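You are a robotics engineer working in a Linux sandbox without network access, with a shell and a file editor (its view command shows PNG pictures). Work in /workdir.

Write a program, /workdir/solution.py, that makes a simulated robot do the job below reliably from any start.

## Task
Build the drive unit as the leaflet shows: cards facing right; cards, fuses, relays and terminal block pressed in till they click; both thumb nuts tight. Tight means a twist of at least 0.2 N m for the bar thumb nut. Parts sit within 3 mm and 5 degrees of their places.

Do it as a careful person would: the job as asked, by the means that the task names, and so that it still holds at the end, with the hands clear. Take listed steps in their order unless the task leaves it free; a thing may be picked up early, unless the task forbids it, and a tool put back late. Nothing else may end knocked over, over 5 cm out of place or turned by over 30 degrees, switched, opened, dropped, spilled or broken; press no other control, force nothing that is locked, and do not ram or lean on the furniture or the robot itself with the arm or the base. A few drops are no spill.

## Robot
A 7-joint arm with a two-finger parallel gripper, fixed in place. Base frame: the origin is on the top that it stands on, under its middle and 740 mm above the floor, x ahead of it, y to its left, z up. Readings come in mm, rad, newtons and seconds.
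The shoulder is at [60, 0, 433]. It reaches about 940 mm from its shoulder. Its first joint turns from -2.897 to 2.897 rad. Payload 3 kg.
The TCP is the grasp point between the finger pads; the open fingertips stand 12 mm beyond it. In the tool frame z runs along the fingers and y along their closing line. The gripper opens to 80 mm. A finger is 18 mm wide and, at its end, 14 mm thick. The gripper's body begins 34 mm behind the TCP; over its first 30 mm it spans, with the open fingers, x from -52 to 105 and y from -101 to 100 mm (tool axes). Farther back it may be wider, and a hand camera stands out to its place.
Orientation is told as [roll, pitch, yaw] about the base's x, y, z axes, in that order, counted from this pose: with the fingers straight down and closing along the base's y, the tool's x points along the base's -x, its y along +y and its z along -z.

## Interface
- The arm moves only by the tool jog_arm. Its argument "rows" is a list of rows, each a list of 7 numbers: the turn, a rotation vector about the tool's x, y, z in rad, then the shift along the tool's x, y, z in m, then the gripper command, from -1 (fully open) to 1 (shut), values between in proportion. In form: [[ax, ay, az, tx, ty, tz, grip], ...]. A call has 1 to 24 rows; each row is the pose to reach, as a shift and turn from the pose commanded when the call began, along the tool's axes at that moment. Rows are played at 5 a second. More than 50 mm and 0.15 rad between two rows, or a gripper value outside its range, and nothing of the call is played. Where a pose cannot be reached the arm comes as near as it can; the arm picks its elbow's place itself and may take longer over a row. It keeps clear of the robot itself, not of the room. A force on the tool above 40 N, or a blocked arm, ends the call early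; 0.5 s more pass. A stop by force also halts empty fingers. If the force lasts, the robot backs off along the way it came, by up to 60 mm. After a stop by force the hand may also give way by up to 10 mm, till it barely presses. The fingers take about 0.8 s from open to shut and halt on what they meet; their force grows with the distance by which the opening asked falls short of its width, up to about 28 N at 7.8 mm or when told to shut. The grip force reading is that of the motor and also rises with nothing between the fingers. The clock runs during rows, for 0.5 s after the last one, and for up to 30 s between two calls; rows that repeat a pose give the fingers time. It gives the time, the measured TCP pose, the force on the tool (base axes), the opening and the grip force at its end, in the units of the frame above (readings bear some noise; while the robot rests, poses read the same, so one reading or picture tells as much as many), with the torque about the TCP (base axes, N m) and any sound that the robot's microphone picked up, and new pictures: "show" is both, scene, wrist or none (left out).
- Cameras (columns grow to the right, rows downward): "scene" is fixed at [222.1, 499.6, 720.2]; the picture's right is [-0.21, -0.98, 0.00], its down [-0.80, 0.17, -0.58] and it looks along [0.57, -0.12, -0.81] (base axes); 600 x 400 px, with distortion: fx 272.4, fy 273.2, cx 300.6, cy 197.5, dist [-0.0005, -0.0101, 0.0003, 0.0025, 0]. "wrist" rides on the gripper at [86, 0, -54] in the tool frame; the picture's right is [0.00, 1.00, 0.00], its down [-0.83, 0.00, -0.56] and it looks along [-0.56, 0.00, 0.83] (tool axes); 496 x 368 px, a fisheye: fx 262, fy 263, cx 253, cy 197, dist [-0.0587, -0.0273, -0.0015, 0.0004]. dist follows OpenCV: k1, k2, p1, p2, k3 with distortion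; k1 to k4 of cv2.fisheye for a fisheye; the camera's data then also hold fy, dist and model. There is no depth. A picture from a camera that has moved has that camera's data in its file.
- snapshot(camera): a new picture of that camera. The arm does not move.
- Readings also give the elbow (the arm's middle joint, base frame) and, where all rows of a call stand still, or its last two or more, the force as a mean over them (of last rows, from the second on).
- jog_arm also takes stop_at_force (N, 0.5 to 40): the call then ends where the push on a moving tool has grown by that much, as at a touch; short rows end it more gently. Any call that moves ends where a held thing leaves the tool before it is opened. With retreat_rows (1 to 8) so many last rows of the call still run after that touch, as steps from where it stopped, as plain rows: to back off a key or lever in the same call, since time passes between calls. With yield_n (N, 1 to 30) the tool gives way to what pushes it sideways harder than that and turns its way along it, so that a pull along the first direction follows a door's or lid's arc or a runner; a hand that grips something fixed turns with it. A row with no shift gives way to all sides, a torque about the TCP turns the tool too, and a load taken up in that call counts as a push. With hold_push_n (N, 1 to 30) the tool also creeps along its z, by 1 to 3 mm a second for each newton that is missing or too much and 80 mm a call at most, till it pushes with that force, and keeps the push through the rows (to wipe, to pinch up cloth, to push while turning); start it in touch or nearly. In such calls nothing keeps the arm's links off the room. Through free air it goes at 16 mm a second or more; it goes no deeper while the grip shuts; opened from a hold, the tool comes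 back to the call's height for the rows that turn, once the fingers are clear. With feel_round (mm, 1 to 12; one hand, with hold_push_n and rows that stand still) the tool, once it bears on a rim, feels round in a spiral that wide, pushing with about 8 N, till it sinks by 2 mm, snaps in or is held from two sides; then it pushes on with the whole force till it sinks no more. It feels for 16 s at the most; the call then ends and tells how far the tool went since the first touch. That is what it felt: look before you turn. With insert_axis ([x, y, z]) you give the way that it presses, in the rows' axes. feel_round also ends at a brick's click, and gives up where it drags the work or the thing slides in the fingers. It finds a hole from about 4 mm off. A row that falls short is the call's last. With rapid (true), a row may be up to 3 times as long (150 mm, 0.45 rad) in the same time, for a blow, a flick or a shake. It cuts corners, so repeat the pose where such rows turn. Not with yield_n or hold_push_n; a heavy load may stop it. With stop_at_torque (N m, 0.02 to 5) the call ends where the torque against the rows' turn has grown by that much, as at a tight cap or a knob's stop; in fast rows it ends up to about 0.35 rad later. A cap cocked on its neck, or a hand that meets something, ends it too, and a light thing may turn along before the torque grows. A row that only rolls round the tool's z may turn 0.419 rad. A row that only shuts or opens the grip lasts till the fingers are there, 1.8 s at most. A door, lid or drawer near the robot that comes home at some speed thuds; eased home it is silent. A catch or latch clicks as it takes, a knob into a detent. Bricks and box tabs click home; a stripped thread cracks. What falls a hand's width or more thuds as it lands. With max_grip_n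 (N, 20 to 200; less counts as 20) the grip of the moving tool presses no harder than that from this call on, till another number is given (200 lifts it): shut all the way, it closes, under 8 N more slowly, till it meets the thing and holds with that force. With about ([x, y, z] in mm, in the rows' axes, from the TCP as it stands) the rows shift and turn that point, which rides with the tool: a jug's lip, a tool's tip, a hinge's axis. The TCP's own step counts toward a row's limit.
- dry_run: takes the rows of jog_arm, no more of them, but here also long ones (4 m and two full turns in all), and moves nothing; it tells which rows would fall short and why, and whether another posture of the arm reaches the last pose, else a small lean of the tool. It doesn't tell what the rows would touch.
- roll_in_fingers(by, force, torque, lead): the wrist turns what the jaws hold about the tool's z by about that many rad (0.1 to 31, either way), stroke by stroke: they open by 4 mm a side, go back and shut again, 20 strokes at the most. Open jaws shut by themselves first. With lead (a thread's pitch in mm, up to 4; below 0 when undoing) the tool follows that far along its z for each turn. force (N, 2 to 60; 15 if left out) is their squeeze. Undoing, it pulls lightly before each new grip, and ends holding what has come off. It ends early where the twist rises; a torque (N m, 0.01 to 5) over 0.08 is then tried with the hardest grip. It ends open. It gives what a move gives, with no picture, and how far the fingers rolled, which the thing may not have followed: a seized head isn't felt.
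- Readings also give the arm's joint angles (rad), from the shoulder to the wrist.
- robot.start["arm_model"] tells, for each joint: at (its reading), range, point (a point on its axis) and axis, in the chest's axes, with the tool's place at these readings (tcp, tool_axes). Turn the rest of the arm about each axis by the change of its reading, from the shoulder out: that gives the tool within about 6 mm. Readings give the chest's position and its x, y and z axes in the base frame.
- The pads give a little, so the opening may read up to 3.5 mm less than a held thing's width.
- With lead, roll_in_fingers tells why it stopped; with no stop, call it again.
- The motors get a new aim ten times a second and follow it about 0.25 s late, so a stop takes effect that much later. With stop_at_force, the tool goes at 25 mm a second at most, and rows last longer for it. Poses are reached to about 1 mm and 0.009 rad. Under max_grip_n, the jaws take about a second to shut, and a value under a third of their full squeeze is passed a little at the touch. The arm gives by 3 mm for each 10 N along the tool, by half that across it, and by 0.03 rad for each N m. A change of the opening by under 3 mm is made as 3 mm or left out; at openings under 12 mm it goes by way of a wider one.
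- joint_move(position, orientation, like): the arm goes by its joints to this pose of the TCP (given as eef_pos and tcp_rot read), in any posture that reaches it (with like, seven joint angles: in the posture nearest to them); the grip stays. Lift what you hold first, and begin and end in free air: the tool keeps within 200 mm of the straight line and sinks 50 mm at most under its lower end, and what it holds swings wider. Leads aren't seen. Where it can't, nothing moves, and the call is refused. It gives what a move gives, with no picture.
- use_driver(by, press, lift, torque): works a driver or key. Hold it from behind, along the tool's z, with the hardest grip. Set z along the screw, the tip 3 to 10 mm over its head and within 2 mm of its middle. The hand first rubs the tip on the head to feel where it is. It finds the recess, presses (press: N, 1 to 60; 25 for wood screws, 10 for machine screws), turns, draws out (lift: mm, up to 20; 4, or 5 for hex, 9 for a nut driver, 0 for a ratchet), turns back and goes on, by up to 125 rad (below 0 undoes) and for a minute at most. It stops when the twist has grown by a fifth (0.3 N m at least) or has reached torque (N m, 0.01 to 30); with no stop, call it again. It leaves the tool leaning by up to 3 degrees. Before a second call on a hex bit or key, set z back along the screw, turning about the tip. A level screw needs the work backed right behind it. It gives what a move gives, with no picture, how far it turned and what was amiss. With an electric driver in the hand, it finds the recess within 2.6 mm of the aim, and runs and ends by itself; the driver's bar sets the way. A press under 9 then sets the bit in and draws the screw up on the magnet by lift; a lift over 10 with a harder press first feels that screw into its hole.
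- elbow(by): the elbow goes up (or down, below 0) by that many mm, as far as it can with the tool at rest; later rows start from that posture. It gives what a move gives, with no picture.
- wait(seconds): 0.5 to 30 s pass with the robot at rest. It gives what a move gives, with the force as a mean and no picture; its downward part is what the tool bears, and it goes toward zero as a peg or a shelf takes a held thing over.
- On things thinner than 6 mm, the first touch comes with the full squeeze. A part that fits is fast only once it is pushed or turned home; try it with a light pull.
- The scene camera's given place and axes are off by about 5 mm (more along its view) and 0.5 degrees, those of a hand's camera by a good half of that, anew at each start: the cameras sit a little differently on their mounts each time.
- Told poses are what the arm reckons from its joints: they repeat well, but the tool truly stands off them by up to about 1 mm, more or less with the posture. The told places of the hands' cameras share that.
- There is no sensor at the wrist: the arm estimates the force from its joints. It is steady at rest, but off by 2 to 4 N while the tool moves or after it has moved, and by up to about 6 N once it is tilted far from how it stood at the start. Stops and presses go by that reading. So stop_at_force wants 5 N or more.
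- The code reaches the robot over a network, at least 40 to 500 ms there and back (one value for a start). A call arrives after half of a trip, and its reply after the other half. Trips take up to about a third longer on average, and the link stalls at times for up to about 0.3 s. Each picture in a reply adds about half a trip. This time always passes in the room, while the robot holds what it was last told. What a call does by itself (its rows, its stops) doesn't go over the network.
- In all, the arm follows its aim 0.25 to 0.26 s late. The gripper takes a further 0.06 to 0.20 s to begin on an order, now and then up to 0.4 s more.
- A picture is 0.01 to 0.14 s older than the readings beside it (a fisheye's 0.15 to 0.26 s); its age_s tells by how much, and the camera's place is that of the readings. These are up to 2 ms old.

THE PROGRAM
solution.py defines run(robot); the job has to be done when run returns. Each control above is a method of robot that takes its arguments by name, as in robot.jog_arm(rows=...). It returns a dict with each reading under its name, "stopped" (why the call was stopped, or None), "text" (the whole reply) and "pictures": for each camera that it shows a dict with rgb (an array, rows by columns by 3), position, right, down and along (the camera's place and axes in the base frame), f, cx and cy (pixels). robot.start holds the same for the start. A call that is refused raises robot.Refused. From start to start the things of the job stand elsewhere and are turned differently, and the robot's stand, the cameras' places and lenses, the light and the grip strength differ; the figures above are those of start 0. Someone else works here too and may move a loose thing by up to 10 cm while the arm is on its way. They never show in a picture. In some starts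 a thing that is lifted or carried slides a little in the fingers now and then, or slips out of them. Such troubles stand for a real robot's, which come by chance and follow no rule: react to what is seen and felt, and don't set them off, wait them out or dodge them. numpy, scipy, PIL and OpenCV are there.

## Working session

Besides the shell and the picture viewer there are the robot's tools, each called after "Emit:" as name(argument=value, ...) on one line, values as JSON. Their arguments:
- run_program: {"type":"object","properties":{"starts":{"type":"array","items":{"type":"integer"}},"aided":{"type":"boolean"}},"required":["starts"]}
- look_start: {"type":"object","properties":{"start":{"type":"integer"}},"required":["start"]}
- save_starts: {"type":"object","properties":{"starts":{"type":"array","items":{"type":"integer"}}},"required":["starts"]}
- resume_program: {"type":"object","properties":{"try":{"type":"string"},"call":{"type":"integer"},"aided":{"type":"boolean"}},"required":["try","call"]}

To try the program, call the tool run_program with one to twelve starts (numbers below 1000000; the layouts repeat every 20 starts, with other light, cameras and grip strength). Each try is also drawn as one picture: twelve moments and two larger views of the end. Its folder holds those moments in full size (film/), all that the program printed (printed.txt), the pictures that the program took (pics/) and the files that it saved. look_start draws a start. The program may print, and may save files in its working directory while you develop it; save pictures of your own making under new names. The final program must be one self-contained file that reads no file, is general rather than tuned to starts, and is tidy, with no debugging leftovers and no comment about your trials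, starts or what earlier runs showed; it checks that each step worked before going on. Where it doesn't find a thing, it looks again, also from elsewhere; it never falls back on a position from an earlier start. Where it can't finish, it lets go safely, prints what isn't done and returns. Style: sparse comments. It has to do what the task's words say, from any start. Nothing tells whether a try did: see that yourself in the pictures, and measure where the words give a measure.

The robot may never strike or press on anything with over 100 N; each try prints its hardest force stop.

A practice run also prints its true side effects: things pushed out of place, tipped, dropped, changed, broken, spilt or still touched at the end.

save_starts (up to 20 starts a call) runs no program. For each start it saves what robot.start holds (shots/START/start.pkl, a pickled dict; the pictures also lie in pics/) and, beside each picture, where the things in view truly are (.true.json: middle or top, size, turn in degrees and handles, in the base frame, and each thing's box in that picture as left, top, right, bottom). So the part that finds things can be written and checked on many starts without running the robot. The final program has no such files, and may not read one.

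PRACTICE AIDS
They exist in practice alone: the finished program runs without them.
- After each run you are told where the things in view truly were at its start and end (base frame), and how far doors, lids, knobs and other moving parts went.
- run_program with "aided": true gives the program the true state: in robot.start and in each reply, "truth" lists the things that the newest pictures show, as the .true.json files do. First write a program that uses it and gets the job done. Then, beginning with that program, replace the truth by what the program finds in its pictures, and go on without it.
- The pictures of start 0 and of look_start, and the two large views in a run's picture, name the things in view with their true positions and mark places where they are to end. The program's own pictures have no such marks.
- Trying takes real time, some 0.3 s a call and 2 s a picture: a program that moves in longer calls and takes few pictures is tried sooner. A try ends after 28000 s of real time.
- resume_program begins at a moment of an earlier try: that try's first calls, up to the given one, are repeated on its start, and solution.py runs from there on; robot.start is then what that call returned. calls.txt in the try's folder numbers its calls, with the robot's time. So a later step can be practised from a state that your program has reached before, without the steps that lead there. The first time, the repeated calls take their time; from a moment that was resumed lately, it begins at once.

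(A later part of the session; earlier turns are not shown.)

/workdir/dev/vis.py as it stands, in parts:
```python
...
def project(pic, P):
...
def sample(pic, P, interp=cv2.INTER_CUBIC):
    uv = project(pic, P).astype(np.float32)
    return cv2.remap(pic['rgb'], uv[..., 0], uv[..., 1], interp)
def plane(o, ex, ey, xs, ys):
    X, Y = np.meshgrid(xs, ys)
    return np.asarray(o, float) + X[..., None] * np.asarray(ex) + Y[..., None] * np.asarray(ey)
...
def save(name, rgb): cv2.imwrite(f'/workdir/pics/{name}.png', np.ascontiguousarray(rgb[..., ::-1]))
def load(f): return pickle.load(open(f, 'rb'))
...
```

View /workdir/pics/a.png

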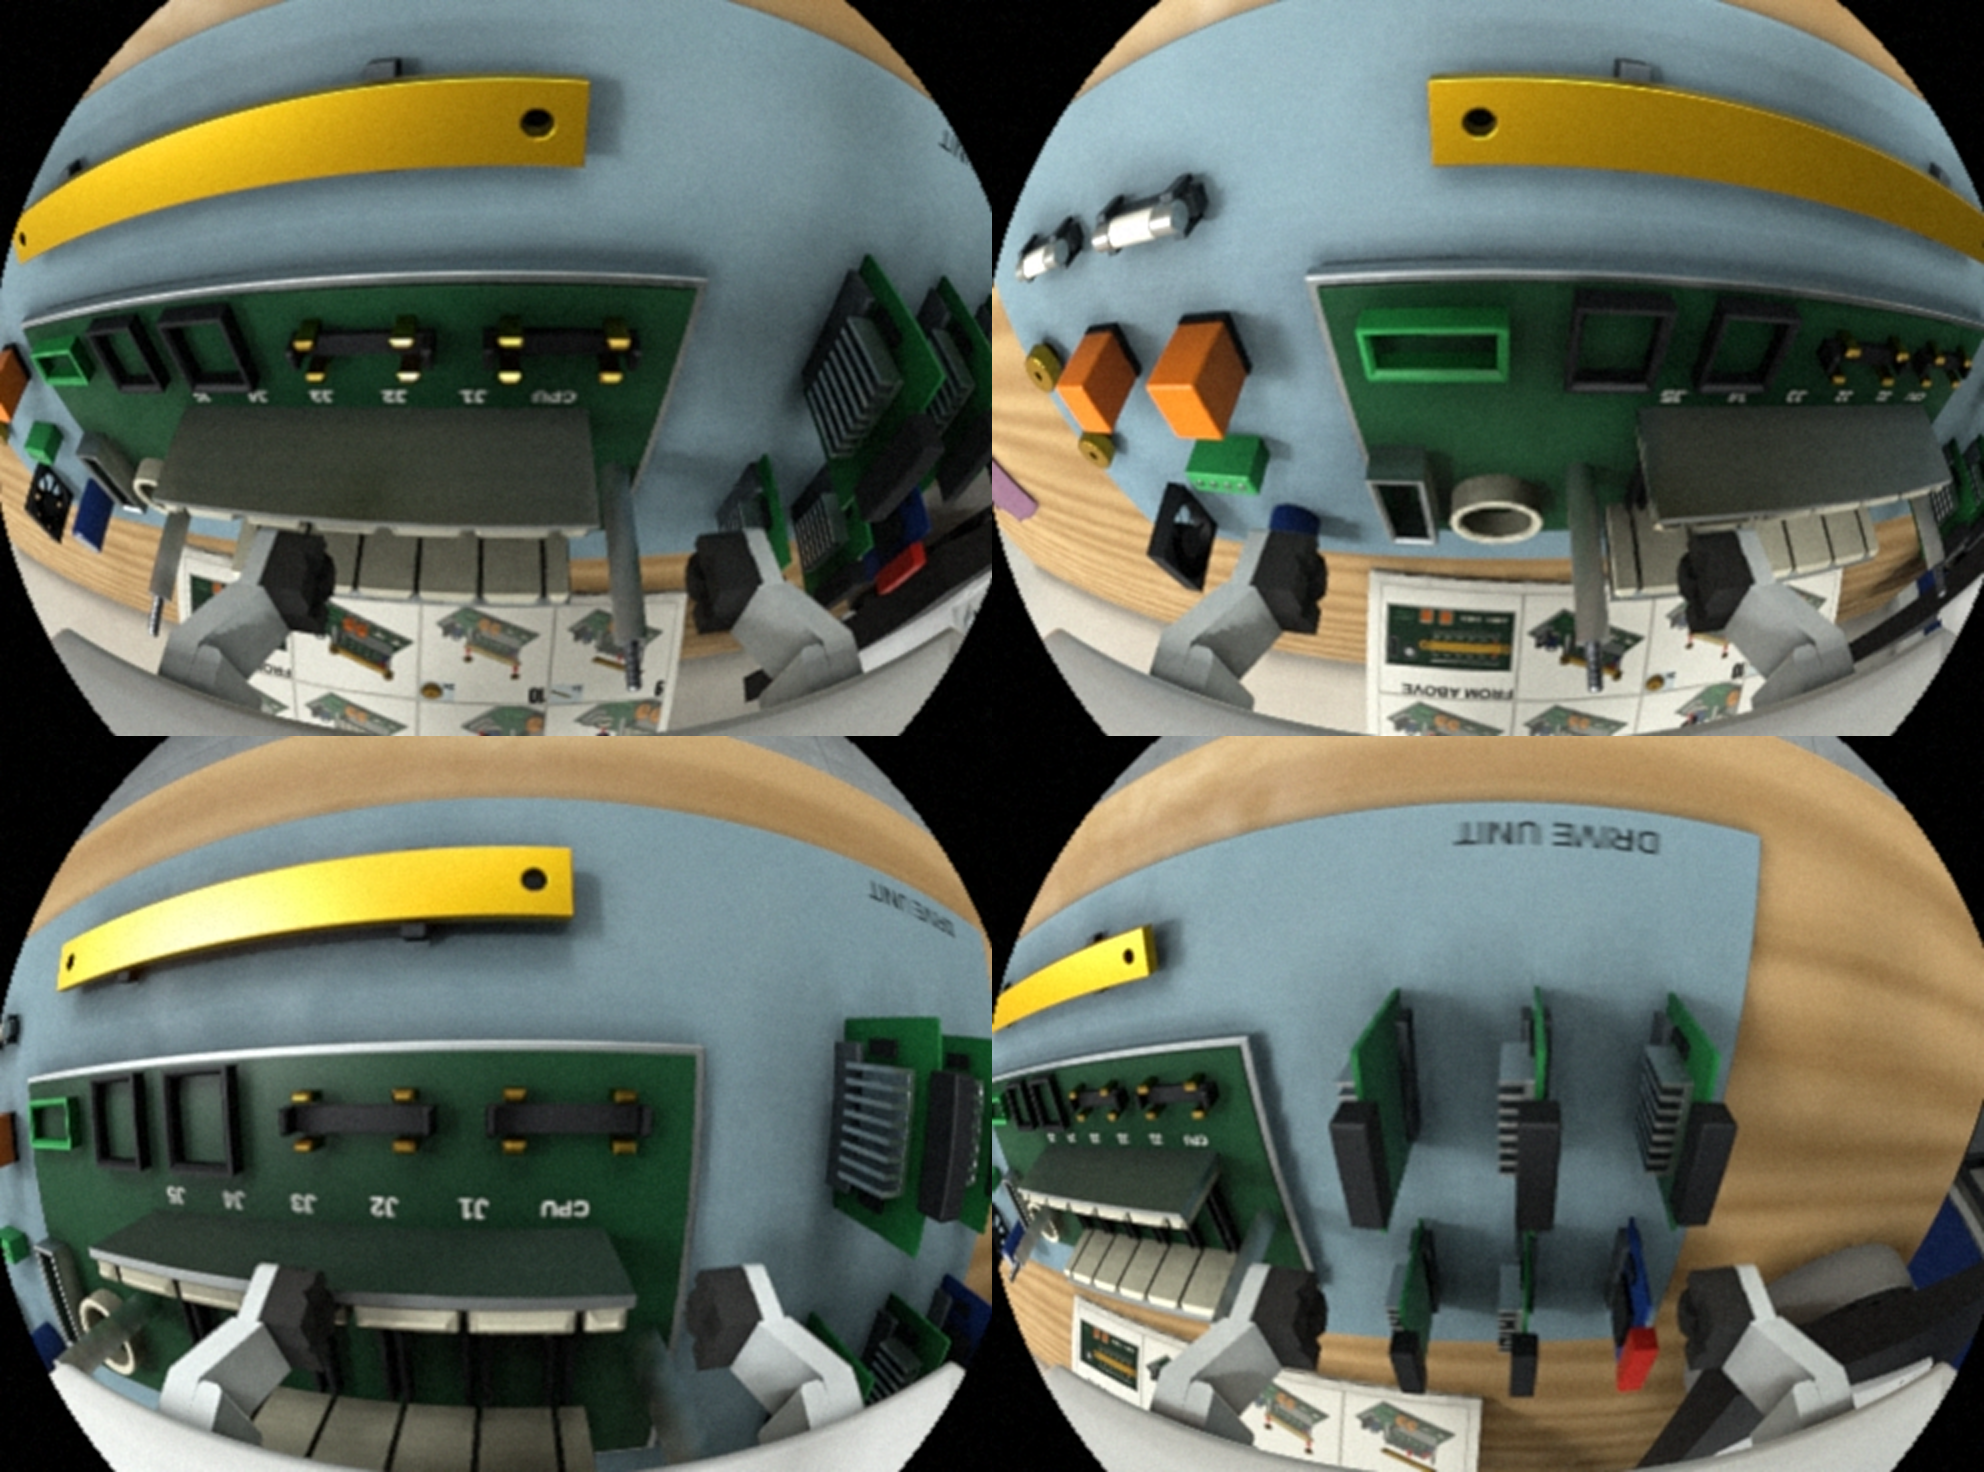

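```bash
cd /workdir/dev; cat > ba.py <<'EOF'
from vis import *
from scipy.optimize import least_squares
from scipy.spatial.transform import Rotation as Rot
D='../runs/005_start5/'
pics=[load(D+f'v{k:02d}.pkl')['pic'] for k in range(21)]
o=np.array([505.,-185.5,0])
def corr(pic,x):
    A=np.stack([pic['right'],pic['down'],pic['along']],1)
    u,_,vt=np.linalg.svd(A);A=u@vt
    B=A@Rot.from_rotvec(x[3:6]).as_matrix()
    return dict(pic,position=pic['position']+A@x[:3],right=B[:,0],down=B[:,1],along=B[:,2])
if __name__=='__main__':
    xs=np.arange(-200,200,.5);ys=np.arange(-170,110,.5)
    sift=cv2.SIFT_create(contrastThreshold=.02)
    F=[]
    for p in pics[:17]:
        G=plane(o+[0,0,14],[1,0,0],[0,1,0],xs,ys); uv=project(p,G)
        im=cv2.cvtColor(sample(p,G),cv2.COLOR_RGB2GRAY)
        m=((uv[...,1]>8)&(uv[...,1]<262)&(np.hypot(uv[...,0]-253,uv[...,1]-197)<225)).astype(np.uint8)
        k,d=sift.detectAndCompute(im,m)
        P=np.array([[xs[0]+q.pt[0]*.5,ys[0]+q.pt[1]*.5,14] for q in k])+o
        F.append((P,project(p,P),d))
    M=[]
    for i in range(len(F)):
        for j in range(i):
            dd=np.linalg.norm(F[i][2][:,None]-F[j][2][None],axis=2)+1e4*(np.linalg.norm(F[i][0][:,None]-F[j][0][None],axis=2)>9)
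            for a in range(len(dd)):
                b=dd[a].argmin()
                if dd[a,b]<200 and dd[:,b].argmin()==a: M.append((i,j,F[i][1][a],F[j][1][b]))
    print(len(M))
    def rays(p,uv):
        n=np.stack([(uv[:,0]-p['cx'])/p['f'],(uv[:,1]-p['cy'])/p['fy']],1); rd=np.linalg.norm(n,axis=1); t=rd.copy();k=p['dist']
        for _ in range(20): t=rd/(1+t**2*(k[0]+t**2*(k[1]+t**2*(k[2]+t**2*k[3]))))
        return np.c_[n/rd[:,None]*np.sin(t)[:,None],np.cos(t)]
    I=np.array([m[0] for m in M]);J=np.array([m[1] for m in M])
    ra=rays(pics[0],np.array([m[2] for m in M]));rb=rays(pics[0],np.array([m[3] for m in M]))
    def res(x):
        c=[corr(p,x) for p in pics]
        A=np.array([np.stack([p['right'],p['down'],p['along']],1) for p in c]);C=np.array([p['position'] for p in c])
        a=np.einsum('nij,nj->ni',A[I],ra);b=np.einsum('nij,nj->ni',A[J],rb)
        n=np.cross(a,b);n/=np.linalg.norm(n,axis=1)[:,None]
        return np.r_[np.einsum('ni,ni->n',n,C[I]-C[J]),x[:3]/3*.5,x[3:]/.005*.5]
    s=least_squares(res,np.zeros(6),loss='cauchy',f_scale=.5,x_scale=[1,1,1,.005,.005,.005])
    print(s.x.round(4),np.median(abs(s.fun)),np.median(abs(res(np.zeros(6)))))
    np.save('x5.npy',s.x)
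EOF
python3 ba.py
cat >> vis.py <<'EOF'
def grid(im, xs, ys, step=10, lab=20):
    im=im.copy(); ov=im.copy()
    for x in np.arange(np.ceil(min(xs)/step)*step,max(xs),step):
        c=int(round((x-xs[0])/(xs[1]-xs[0]))); cv2.line(ov,(c,0),(c,im.shape[0]),(255,255,0),1)
    for y in np.arange(np.ceil(min(ys)/step)*step,max(ys),step):
        c=int(round((y-ys[0])/(ys[1]-ys[0]))); cv2.line(ov,(0,c),(im.shape[1],c),(255,255,0),1)
    im=cv2.addWeighted(im,.8,ov,.2,0)
    for x in np.arange(np.ceil(min(xs)/lab)*lab,max(xs),lab):
        c=int(round((x-xs[0])/(xs[1]-xs[0]))); cv2.putText(im,f'{x:.0f}',(c-10,12),0,.4,(255,255,255),1)
    for y in np.arange(np.ceil(min(ys)/lab)*lab,max(ys),lab):
        c=int(round((y-ys[0])/(ys[1]-ys[0]))); cv2.putText(im,f'{y:.0f}',(0,c+4),0,.4,(255,255,255),1)
    return im
def gam(im,g=.6): return (255*(im/255.)**g).astype(np.uint8)
EOF
python3 -c "
from ba import *
x=np.load('x5.npy')
xs=np.arange(-160,160,.2);ys=np.arange(90,-90,-.2)
out=[]
for k in (7,):
    p=corr(pics[k],x);print(p['position']-o)
    out.append(grid(gam(sample(p,plane(o+[0,0,14],[1,0,0],[0,1,0],xs,ys))),xs,ys))
for k in (1,):
    p=corr(pics[k],x);print(p['position']-o)
    out.append(grid(gam(sample(p,plane(o+[0,0,14],[1,0,0],[0,1,0],xs,ys))),xs,ys))
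save('a',np.vstack(out))
"
```

```text
2690
[-6.1050e-01 -4.1290e-01 -2.8796e+00 -1.8000e-03 -2.4000e-03  2.2000e-03] 0.6652747727787969 1.232930673646575
[ -0.70779021 -46.811483   207.59242951]
[ -0.81488243  48.50604098 207.28958668]
```

View /workdir/pics/a.png

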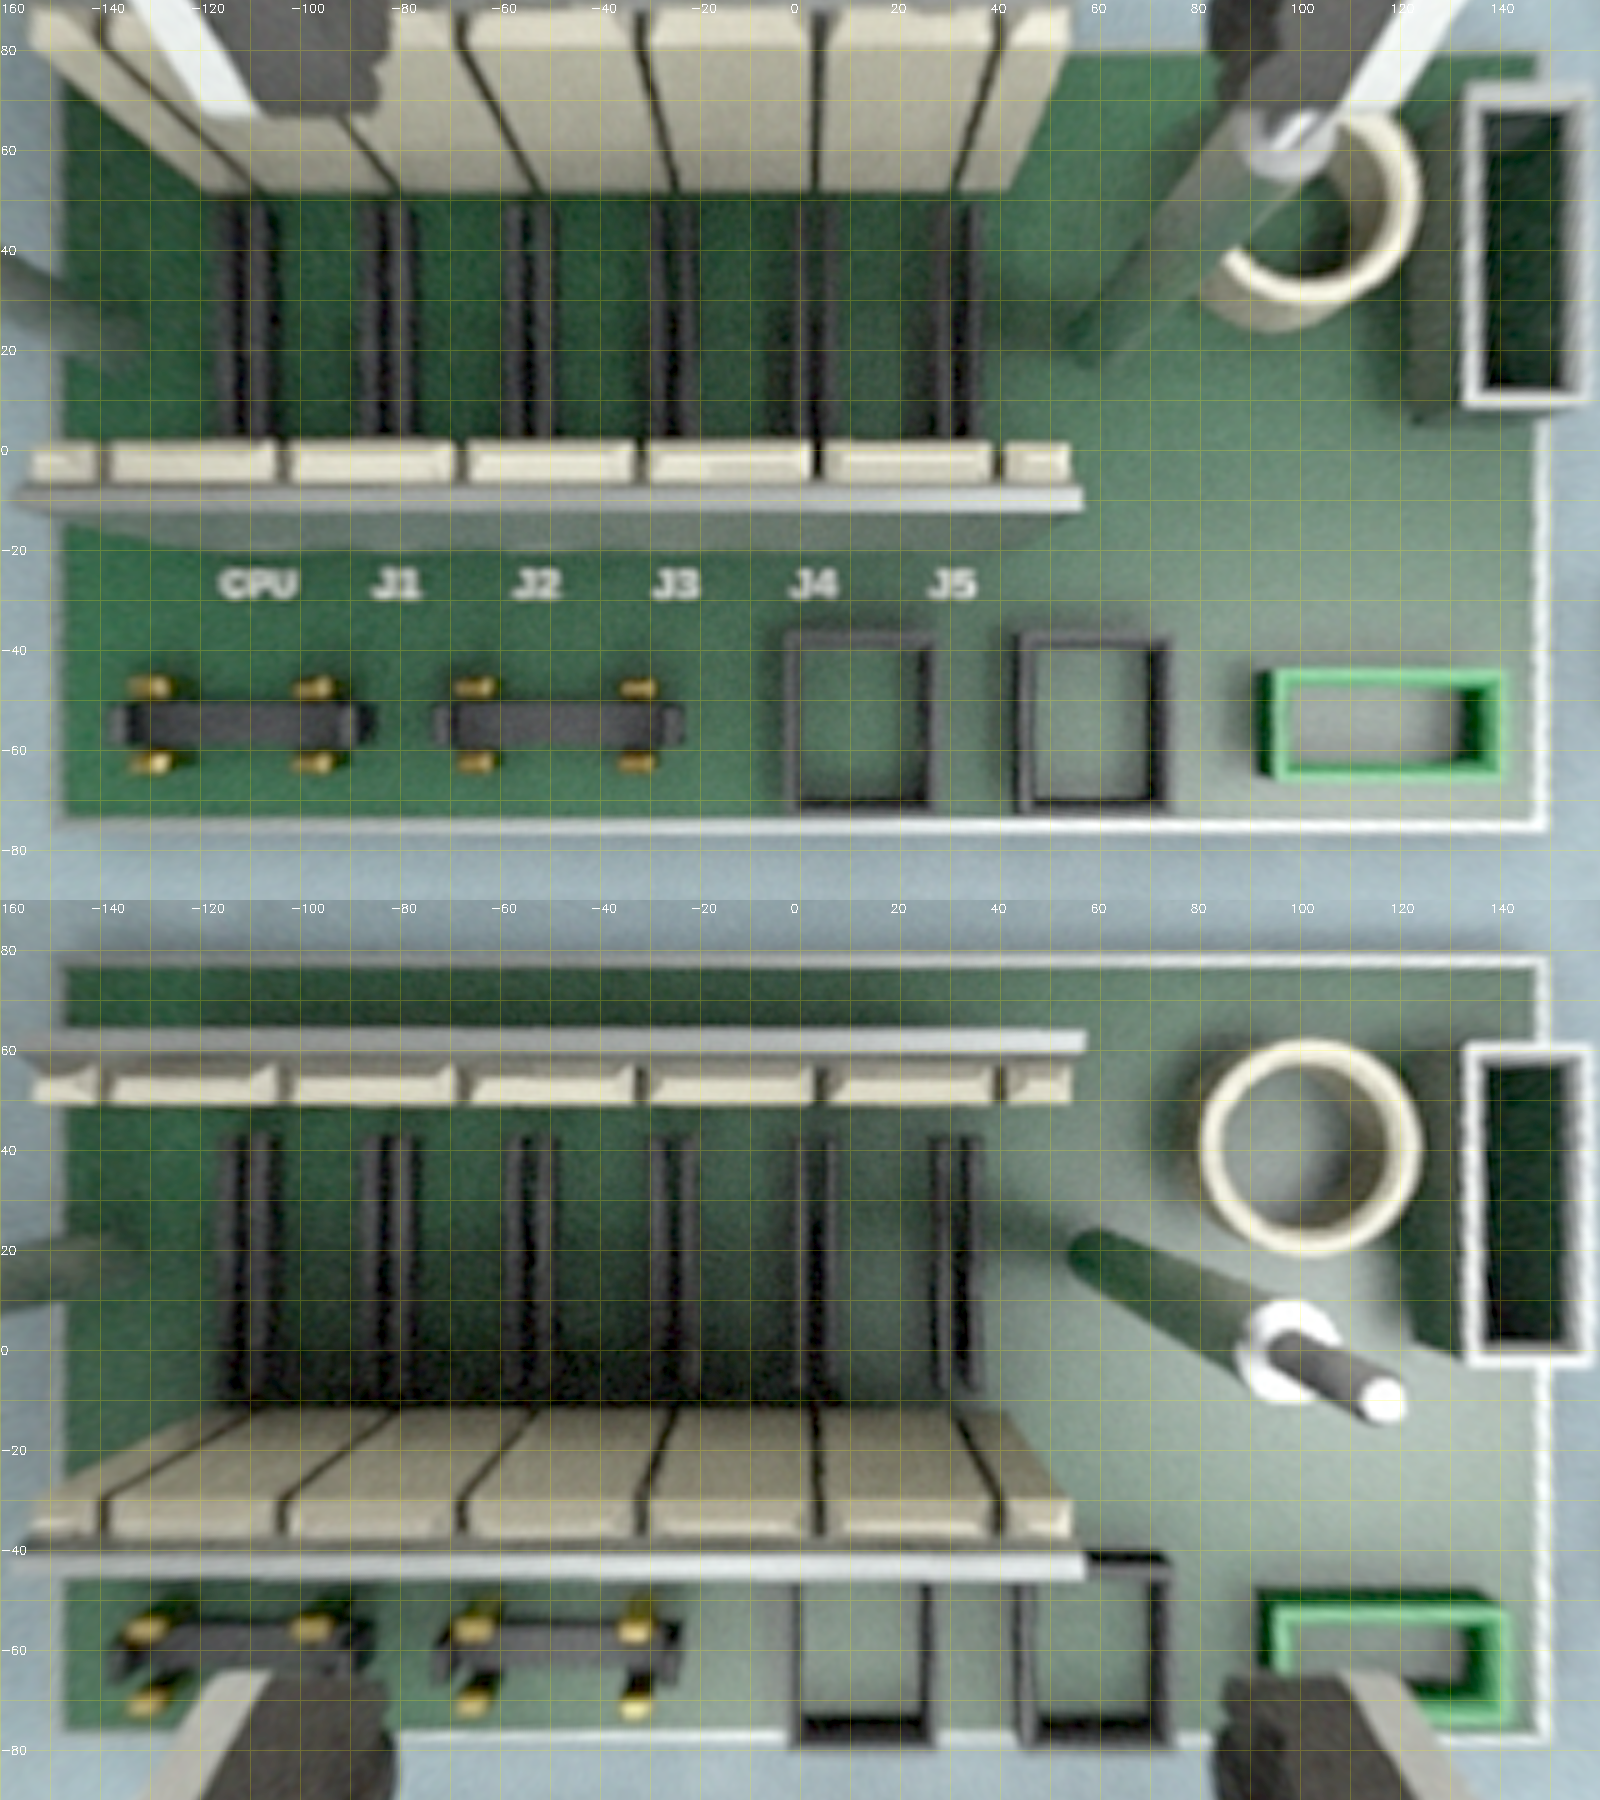

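```bash
cd /workdir/dev; cat > eng.py <<'EOF'
from vis import *
from scipy.spatial.transform import Rotation as Rot
from scipy.optimize import least_squares
class Shape:
    """edges are lines (a,b) and circles; occluders are boxes and cylinders"""
    def __init__(s): s.lines=[]; s.circles=[]; s.boxes=[]; s.cyls=[]
    def rect(s,x,y,z):
        c=[(x[0],y[0]),(x[1],y[0]),(x[1],y[1]),(x[0],y[1])]
        for i in range(4): s.lines.append(((*c[i],z),(*c[i-1],z)))
    def wire(s,x,y,z,bottom=True,sides=True):
        s.rect(x,y,z[1])
        if bottom: s.rect(x,y,z[0])
        if sides:
            for a in x:
                for b in y: s.lines.append(((a,b,z[0]),(a,b,z[1])))
    def solid(s,x,y,z): s.boxes.append(((x[0],y[0],z[0]),(x[1],y[1],z[1])))
    def box(s,x,y,z,**k): s.wire(x,y,z,**k); s.solid(x,y,z)
    def pocket(s,cx,cy,hx,hy,w,z):
        xi,yi=(cx-hx,cx+hx),(cy-hy,cy+hy); xo,yo=(xi[0]-w,xi[1]+w),(yi[0]-w,yi[1]+w)
        s.wire(xo,yo,z); s.wire(xi,yi,z)
        s.solid((xo[0],xi[0]),yo,z); s.solid((xi[1],xo[1]),yo,z); s.solid(xo,(yo[0],yi[0]),z); s.solid(xo,(yi[1],yo[1]),z)
    def circle(s,c,r,axis=2): s.circles.append((c,r,axis))
    def cyl(s,c,r,span,axis=2,ends=(0,1),solid=True):
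        for e in ends:
            q=list(c); q[axis]=span[e]; s.circle(q,r,axis)
        s.cyls.append((c,r,span,axis,solid))
    def points(s,eye,counts=None,step=2.):
        P=[];T=[];cs=[]; it=iter(counts) if counts else None
        def line(a,b):
            a=np.array(a,float);b=np.array(b,float);L=np.linalg.norm(b-a)
            n=next(it) if it else max(1,int((L-1.5)/step)); cs.append(n)
            t=(np.arange(n)+1)/(n+1); P.append(a+t[:,None]*(b-a)); T.append(np.tile((b-a)/max(L,1e-9),(n,1)))
        for a,b in s.lines: line(a,b)
        for c,r,ax in s.circles:
            n=next(it) if it else max(12,int(2*np.pi*r/step)); cs.append(n)
            t=np.arange(n)*2*np.pi/n; e=np.eye(3); u,v=e[(ax+1)%3],e[(ax+2)%3]
            P.append(np.array(c,float)+r*(np.cos(t)[:,None]*u+np.sin(t)[:,None]*v)); T.append(-np.sin(t)[:,None]*u+np.cos(t)[:,None]*v)
        for c,r,span,ax,_ in s.cyls:
            e=np.eye(3)[ax]; d=eye-np.array(c,float); d[ax]=0; D=np.linalg.norm(d); d/=D; w=np.cross(e,d); k=min(r/D,1)
            for sg in (-1,1):
                q=np.array(c,float)+r*(k*d+sg*np.sqrt(1-k*k)*w); a=q.copy();b=q.copy();a[ax]=span[0];b[ax]=span[1]; line(a,b)
        return np.vstack(P),np.vstack(T),cs
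    def hidden(s,P,eye,eps=.15):
        d=eye-P; L=np.linalg.norm(d,axis=1); d=d/L[:,None]; d[abs(d)<1e-9]=1e-9
        out=np.zeros(len(P),bool)
        if s.boxes:
            B=np.array(s.boxes,float); t0=(B[None,:,0]+eps-P[:,None])/d[:,None]; t1=(B[None,:,1]-eps-P[:,None])/d[:,None]
            a=np.minimum(t0,t1).max(2); b=np.maximum(t0,t1).min(2); out|=((b>np.maximum(a,0))&(a<L[:,None])).any(1)
        for c,r,span,ax,solid in s.cyls:
            if not solid: continue
            k=[i for i in range(3) if i!=ax]; o=(P-np.array(c,float))[:,k]; e=d[:,k]
            A=(e*e).sum(1); Bq=(o*e).sum(1); disc=Bq*Bq-A*((o*o).sum(1)-(r-eps)**2); q=np.sqrt(np.maximum(disc,0))
            t0=(span[0]+eps-P[:,ax])/d[:,ax]; t1=(span[1]-eps-P[:,ax])/d[:,ax]
            a=np.maximum((-Bq-q)/A,np.minimum(t0,t1)); b=np.minimum((-Bq+q)/A,np.maximum(t0,t1)); out|=(disc>0)&(b>np.maximum(a,0))
        return out
def prep(pic):
    if 'img' not in pic: pic['img']=cv2.GaussianBlur(np.sqrt(pic['rgb'].astype(np.float32)+8)*16,(0,0),.6)
    return pic['img']
def usable(uv,width=80):
    u,v=uv[:,0],uv[:,1]
    ok=(u>4)&(u<491)&(v>4)&(v<345)&(np.hypot(u-253,v-197)<250)
    du=abs(u-253)
    return ok&~((v>262)&(du>75)&(du<150+(v-262)*.7))
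def measure(pic,P,T,reach):
    uv=project(pic,P); t=project(pic,P+.2*T)-uv; t/=np.linalg.norm(t,axis=1)[:,None]+1e-12; n=np.c_[-t[:,1],t[:,0]]
    s=np.arange(-reach-1,reach+1.01,.25); img=prep(pic); prof=0
    for k in (-1,0,1):
        q=(uv[:,None]+s[None,:,None]*n[:,None]+k*t[:,None]).astype(np.float32)
        prof=prof+cv2.remap(img,q[...,0],q[...,1],cv2.INTER_CUBIC)/3
    g=np.linalg.norm(prof[:,4:]-prof[:,:-4],axis=2); s=s[2:-2]
    pk=(g[:,1:-1]>=g[:,:-2])&(g[:,1:-1]>g[:,2:])
    sc=np.where(pk,g[:,1:-1]*np.exp(-.5*(s[1:-1]/(reach*.6))**2),0); i=sc.argmax(1)+1; r=np.arange(len(P))
    a,b,c=g[r,i-1],g[r,i],g[r,i+1]; off=s[i]+.25*.5*(a-c)/np.minimum(a-2*b+c,-1e-6)
    ok=sc.max(1)>0
    return uv+np.where(ok,off,0)[:,None]*n,n,np.where(ok,b,0)
def overlay(pic,P,z=3,box=None,col=(255,0,255)):
    im=cv2.resize(gam(pic['rgb'],.7),None,fx=z,fy=z,interpolation=cv2.INTER_CUBIC)
    uv=(project(pic,P)+.5)*z-.5
    for u,v in uv: cv2.circle(im,(int(round(u*16)),int(round(v*16))),12,col,-1,cv2.LINE_AA,4)
    if box: im=im[box[1]*z:box[3]*z,box[0]*z:box[2]*z]
    return im
def corr(pic,x,w=None):
    A=np.stack([pic['right'],pic['down'],pic['along']],1)
    u,_,vt=np.linalg.svd(A);A=u@vt
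    B=A@Rot.from_rotvec(x[3:6]).as_matrix(); p=pic['position']+A@x[:3]
    if w is not None: p=p+w[:3]; B=Rot.from_rotvec(w[3:]).as_matrix()@B
    return dict(pic,position=p,right=B[:,0],down=B[:,1],along=B[:,2])
def local(pic,o,R):
    return dict(pic,position=R.T@(pic['position']-o),right=R.T@pic['right'],down=R.T@pic['down'],along=R.T@pic['along'])
EOF
cat > chfit.py <<'EOF'
from eng import *
import sys,os
Q=dict(plz=12,pcx=146,pcy=76,pcz=14,
 wx0=-123,wx1=44,wy0=-20,wy1=60,wt=3,wz=60,gx0=-121,gx1=42,gy0=-11,gy1=51,gz=58,sx=-109.5,pitch=28,gw=1,
 cw=4.5,cy0=-8,cy1=48,cz=22,ci=1.2,
 p0x=-138,p1x=59,py=20,pr=5.5,pz=90,sr=2.7,sz=111,
 r0x=11,r1x=56,ry=-54,rhx=11.5,rhy=14.5,rw=2.5,rz=21,
 tx=112,ty=-54,thx=18.5,thy=7.5,tw=2.5,tz=23,
 kx=96,ky=42,kri=16.5,kro=20,kz=26,
 fx=132,fy=32,fhx=8.3,fhy=25.8,fw=2.7,fz=33,
 u0x=-107,u1x=-47,uy=-54,ul=20,uw=4,uz=20)
def model(q):
    g=type('o',(),q); s=Shape(); z0=g.pcz
    s.box((-148,148),(-78,78),(8,g.plz)); s.box((-g.pcx,g.pcx),(-g.pcy,g.pcy),(g.plz,z0),bottom=False,sides=False)
    s.box((g.wx0,g.wx1),(g.wy0,g.wy0+g.wt),(z0,g.wz)); s.box((g.wx0,g.wx1),(g.wy1-g.wt,g.wy1),(z0,g.wz))
    xs=[g.sx+g.pitch*k for k in range(6)]
    e=[g.gx0]+[x+d for x in xs for d in (-g.gw,g.gw)]+[g.gx1]
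    for k in range(7):
        for y,yi in (((g.wy0+g.wt,g.gy0),g.gy0),((g.gy1,g.wy1-g.wt),g.gy1)):
            s.solid(e[2*k:2*k+2],y,(z0,g.gz))
            for z in (z0,g.gz): s.lines.append(((e[2*k],yi,z),(e[2*k+1],yi,z)))
            for x in e[2*k:2*k+2]: s.lines.append(((x,yi,z0),(x,yi,g.gz)))
    for x in xs:
        s.box((x-g.cw,x+g.cw),(g.cy0,g.cy1),(z0,g.cz))
        for d in (-g.ci,g.ci): s.lines.append(((x+d,g.cy0,g.cz),(x+d,g.cy1,g.cz)))
    for x in (g.p0x,g.p1x):
        s.cyl((x,g.py,0),g.pr,(z0,g.pz),ends=(1,)); s.cyl((x,g.py,0),g.sr,(g.pz,g.sz),ends=(1,))
    for x in (g.r0x,g.r1x): s.pocket(x,g.ry,g.rhx,g.rhy,g.rw,(z0,g.rz))
    s.pocket(g.tx,g.ty,g.thx,g.thy,g.tw,(z0,g.tz)); s.pocket(g.fx,g.fy,g.fhx,g.fhy,g.fw,(z0,g.fz))
    s.cyl((g.kx,g.ky,0),g.kro,(z0,g.kz)); s.circle((g.kx,g.ky,g.kz),g.kri)
    for x in (g.u0x,g.u1x):
        s.solid((x-g.ul,x+g.ul),(g.uy-g.uw,g.uy+g.uw),(z0,g.uz))
        for y in (g.uy-g.uw,g.uy+g.uw):
            for z in (z0,g.uz): s.lines.append(((x-11,y,z),(x+11,y,z)))
    return s
def fit(pics,o,R,Q,x,W,free,reach,model=model,pv=(.5,.002),verbose=True):
    obs=[]; m=model(Q)
    for p,w in zip(pics,W):
        prep(p); c=local(corr(p,x,w),o,R); P,T,cs=m.points(c['position'])
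        i=np.where(~m.hidden(P,c['position'])&usable(project(c,P)))[0]
        uv,n,g=measure(c,P[i],T[i],reach); k=g>5
        obs.append((cs,i[k],uv[k],n[k],np.minimum(g[k]/20,1),c['position']))
    nv=len(pics)
    def pts(q): 
        m=model(q); return [m.points(ob[5],ob[0])[0][ob[1]] for ob in obs]
    def rv(j,P,x,w,o,R):
        ob=obs[j]; return ((project(local(corr(pics[j],x,w),o,R),P)-ob[2])*ob[3]).sum(1)
    nq=len(free); N=nq+12+6*nv; H=np.zeros((N,N)); b=np.zeros(N); P0=pts(Q); dP=[pts(dict(Q,**{f:Q[f]+.01})) for f in free]; allr=[]
    st=np.array([.01]*3+[1e-5]*3)
    for j in range(nv):
        r=rv(j,P0[j],x,W[j],o,R); J=np.zeros((len(r),N)); allr.append(r)
        for a in range(nq): J[:,a]=(rv(j,dP[a][j],x,W[j],o,R)-r)/.01
        for a in range(6):
            d=np.eye(6)[a]*st
            J[:,nq+a]=(rv(j,P0[j],x+d,W[j],o,R)-r)/st[a]
            J[:,nq+6+a]=(rv(j,P0[j],x,W[j],o+d[:3],Rot.from_rotvec(d[3:]).as_matrix()@R)-r)/st[a]
            J[:,nq+12+6*j+a]=(rv(j,P0[j],x,W[j]+d,o,R)-r)/st[a]
        w=obs[j][4]/(1+(r/(reach*.3))**2)*.3
        H+=J.T@(J*w[:,None]); b+=J.T@(r*w)
    pr=np.r_[np.full(nq,1.),[3]*3,[.006]*3,[5,5,5,.01,.01,.02],np.tile([pv[0]]*3+[pv[1]]*3,nv)]; cur=np.r_[np.zeros(nq),x,np.zeros(6),np.ravel(W)]
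    H+=np.diag(pr**-2.); b+=cur/pr**2; d=-np.linalg.solve(H,b)
    Q=dict(Q,**{f:Q[f]+d[a] for a,f in enumerate(free)})
    if verbose: print(reach,'n',sum(map(len,allr)),'med',np.median(abs(np.concatenate(allr))).round(3))
    return o+d[nq+6:nq+9],Rot.from_rotvec(d[nq+9:nq+12]).as_matrix()@R,Q,x+d[nq:nq+6],W+d[nq+12:].reshape(-1,6)
if __name__=='__main__':
    D='../runs/005_start5/'
    pics=[load(D+f'v{k:02d}.pkl')['pic'] for k in range(17)]
    o=np.array([505.,-185.5,0]);R=np.eye(3);x=np.load('x5.npy');W=np.zeros((len(pics),6))
    for reach in (4,4,4,3,3): o,R,Q,x,W=fit(pics,o,R,Q,x,W,[],reach)
    for reach in (4,4,3,3,3,3,2,2,2,2,2,2): o,R,Q,x,W=fit(pics,o,R,Q,x,W,list(Q),reach)
    print(o.round(2),Rot.from_matrix(R).as_rotvec().round(4),x.round(4)); print({k:round(float(v),2) for k,v in Q.items()}); print((W*[1,1,1,1e3,1e3,1e3]).round(1))
    pickle.dump((o,R,Q,x,W),open('ch5.pkl','wb'))
    m=model(Q); ims=[]
    for k in (7,13):
        c=local(corr(pics[k],x,W[k]),o,R); P,T,_=m.points(c['position']); ims.append(overlay(c,P[~m.hidden(P,c['position'])],4,(20,90,480,300)))
    save('a',np.vstack(ims))
EOF
time python3 chfit.py
```

```text
4 n 49105 med 1.212
4 n 49457 med 1.175
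4 n 49626 med 1.17
3 n 48634 med 1.013
3 n 48733 med 0.986
4 n 49851 med 1.082
4 n 50129 med 0.903
3 n 48497 med 0.769
3 n 48471 med 0.745
3 n 48337 med 0.701
3 n 48020 med 0.663
2 n 46357 med 0.568
2 n 46376 med 0.541
2 n 46619 med 0.528
2 n 46552 med 0.515
2 n 46207 med 0.497
2 n 45456 med 0.475
[ 504.27 -184.47   -0.68] [ 0.0023 -0.0029  0.    ] [-3.0810e-01 -2.1010e-01 -6.1185e+00  1.1000e-03 -3.5000e-03  8.0000e-04]
{'plz': 15.08, 'pcx': 147.08, 'pcy': 77.2, 'pcz': 17.26, 'wx0': -119.02, 'wx1': 42.19, 'wy0': -22.16, 'wy1': 61.5, 'wt': 4.49, 'wz': 62.99, 'gx0': -118.08, 'gx1': 41.81, 'gy0': -11.44, 'gy1': 49.53, 'gz': 62.42, 'sx': -108.09, 'pitch': 27.76, 'gw': 0.11, 'cw': 3.08, 'cy0': -11.49, 'cy1': 49.39, 'cz': 24.28, 'ci': 0.16, 'p0x': -135.3, 'p1x': 59.03, 'py': 19.08, 'pr': 6.05, 'pz': 93.72, 'sr': 2.71, 'sz': 112.79, 'r0x': 11.94, 'r1x': 57.13, 'ry': -55.55, 'rhx': 13.15, 'rhy': 15.95, 'rw': 0.05, 'rz': 23.72, 'tx': 112.63, 'ty': -55.76, 'thx': 20.26, 'thy': 8.94, 'tw': 0.0, 'tz': 24.86, 'kx': 94.06, 'ky': 41.52, 'kri': 15.35, 'kro': 20.08, 'kz': 32.1, 'fx': 133.36, 'fy': 31.55, 'fhx': 8.77, 'fhy': 26.05, 'fw': 3.21, 'fz': 34.2, 'u0x': -107.0, 'u1x': -47.0, 'uy': -56.78, 'ul': 20.0, 'uw': 3.9, 'uz': 23.19}
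[[-1.3  0.2  0.2  0.5  4.1 -1.6]
 [ 0.4 -0.1 -0.2  1.8  0.9 -1.3]
 [ 0.4  0.5  1.  -0.7 -2.3 -0.9]
 [-0.1  0.2  0.6 -2.8 -1.7  2. ]
 [ 0.5  0.1  0.1 -1.6  1.9  0.5]
 [ 0.9 -0.1  1.1 -0.4 -0.7  1. ]
 [-1.  -0.4 -0.5  2.9  3.5  1.2]
 [ 0.8  0.2 -1.1  2.   0.6  3. ]
 [ 0.5 -0.1  1.9 -3.  -1.7 -2.2]
 [ 0.4 -0.2 -0.3 -0.7 -3.  -2.9]
 [ 0.   0.1 -0.5 -1.1  1.2 -0.3]
 [-1.2 -0.1 -1.  -0.3  4.2  0.9]
 [-1.3 -0.4 -1.9  0.2  2.8  0.3]
 [ 0.4 -0.4 -1.8 -0.1 -1.9  1.1]
 [ 1.3  0.5  0.1  0.1 -2.7  0.3]
 [-0.2 -0.   0.6 -2.1 -0.2  0.7]
 [-0.3  0.   1.7 -3.2  3.2 -0.3]]
real	1m13.259s
user	1m14.392s
sys	0m1.009s
```

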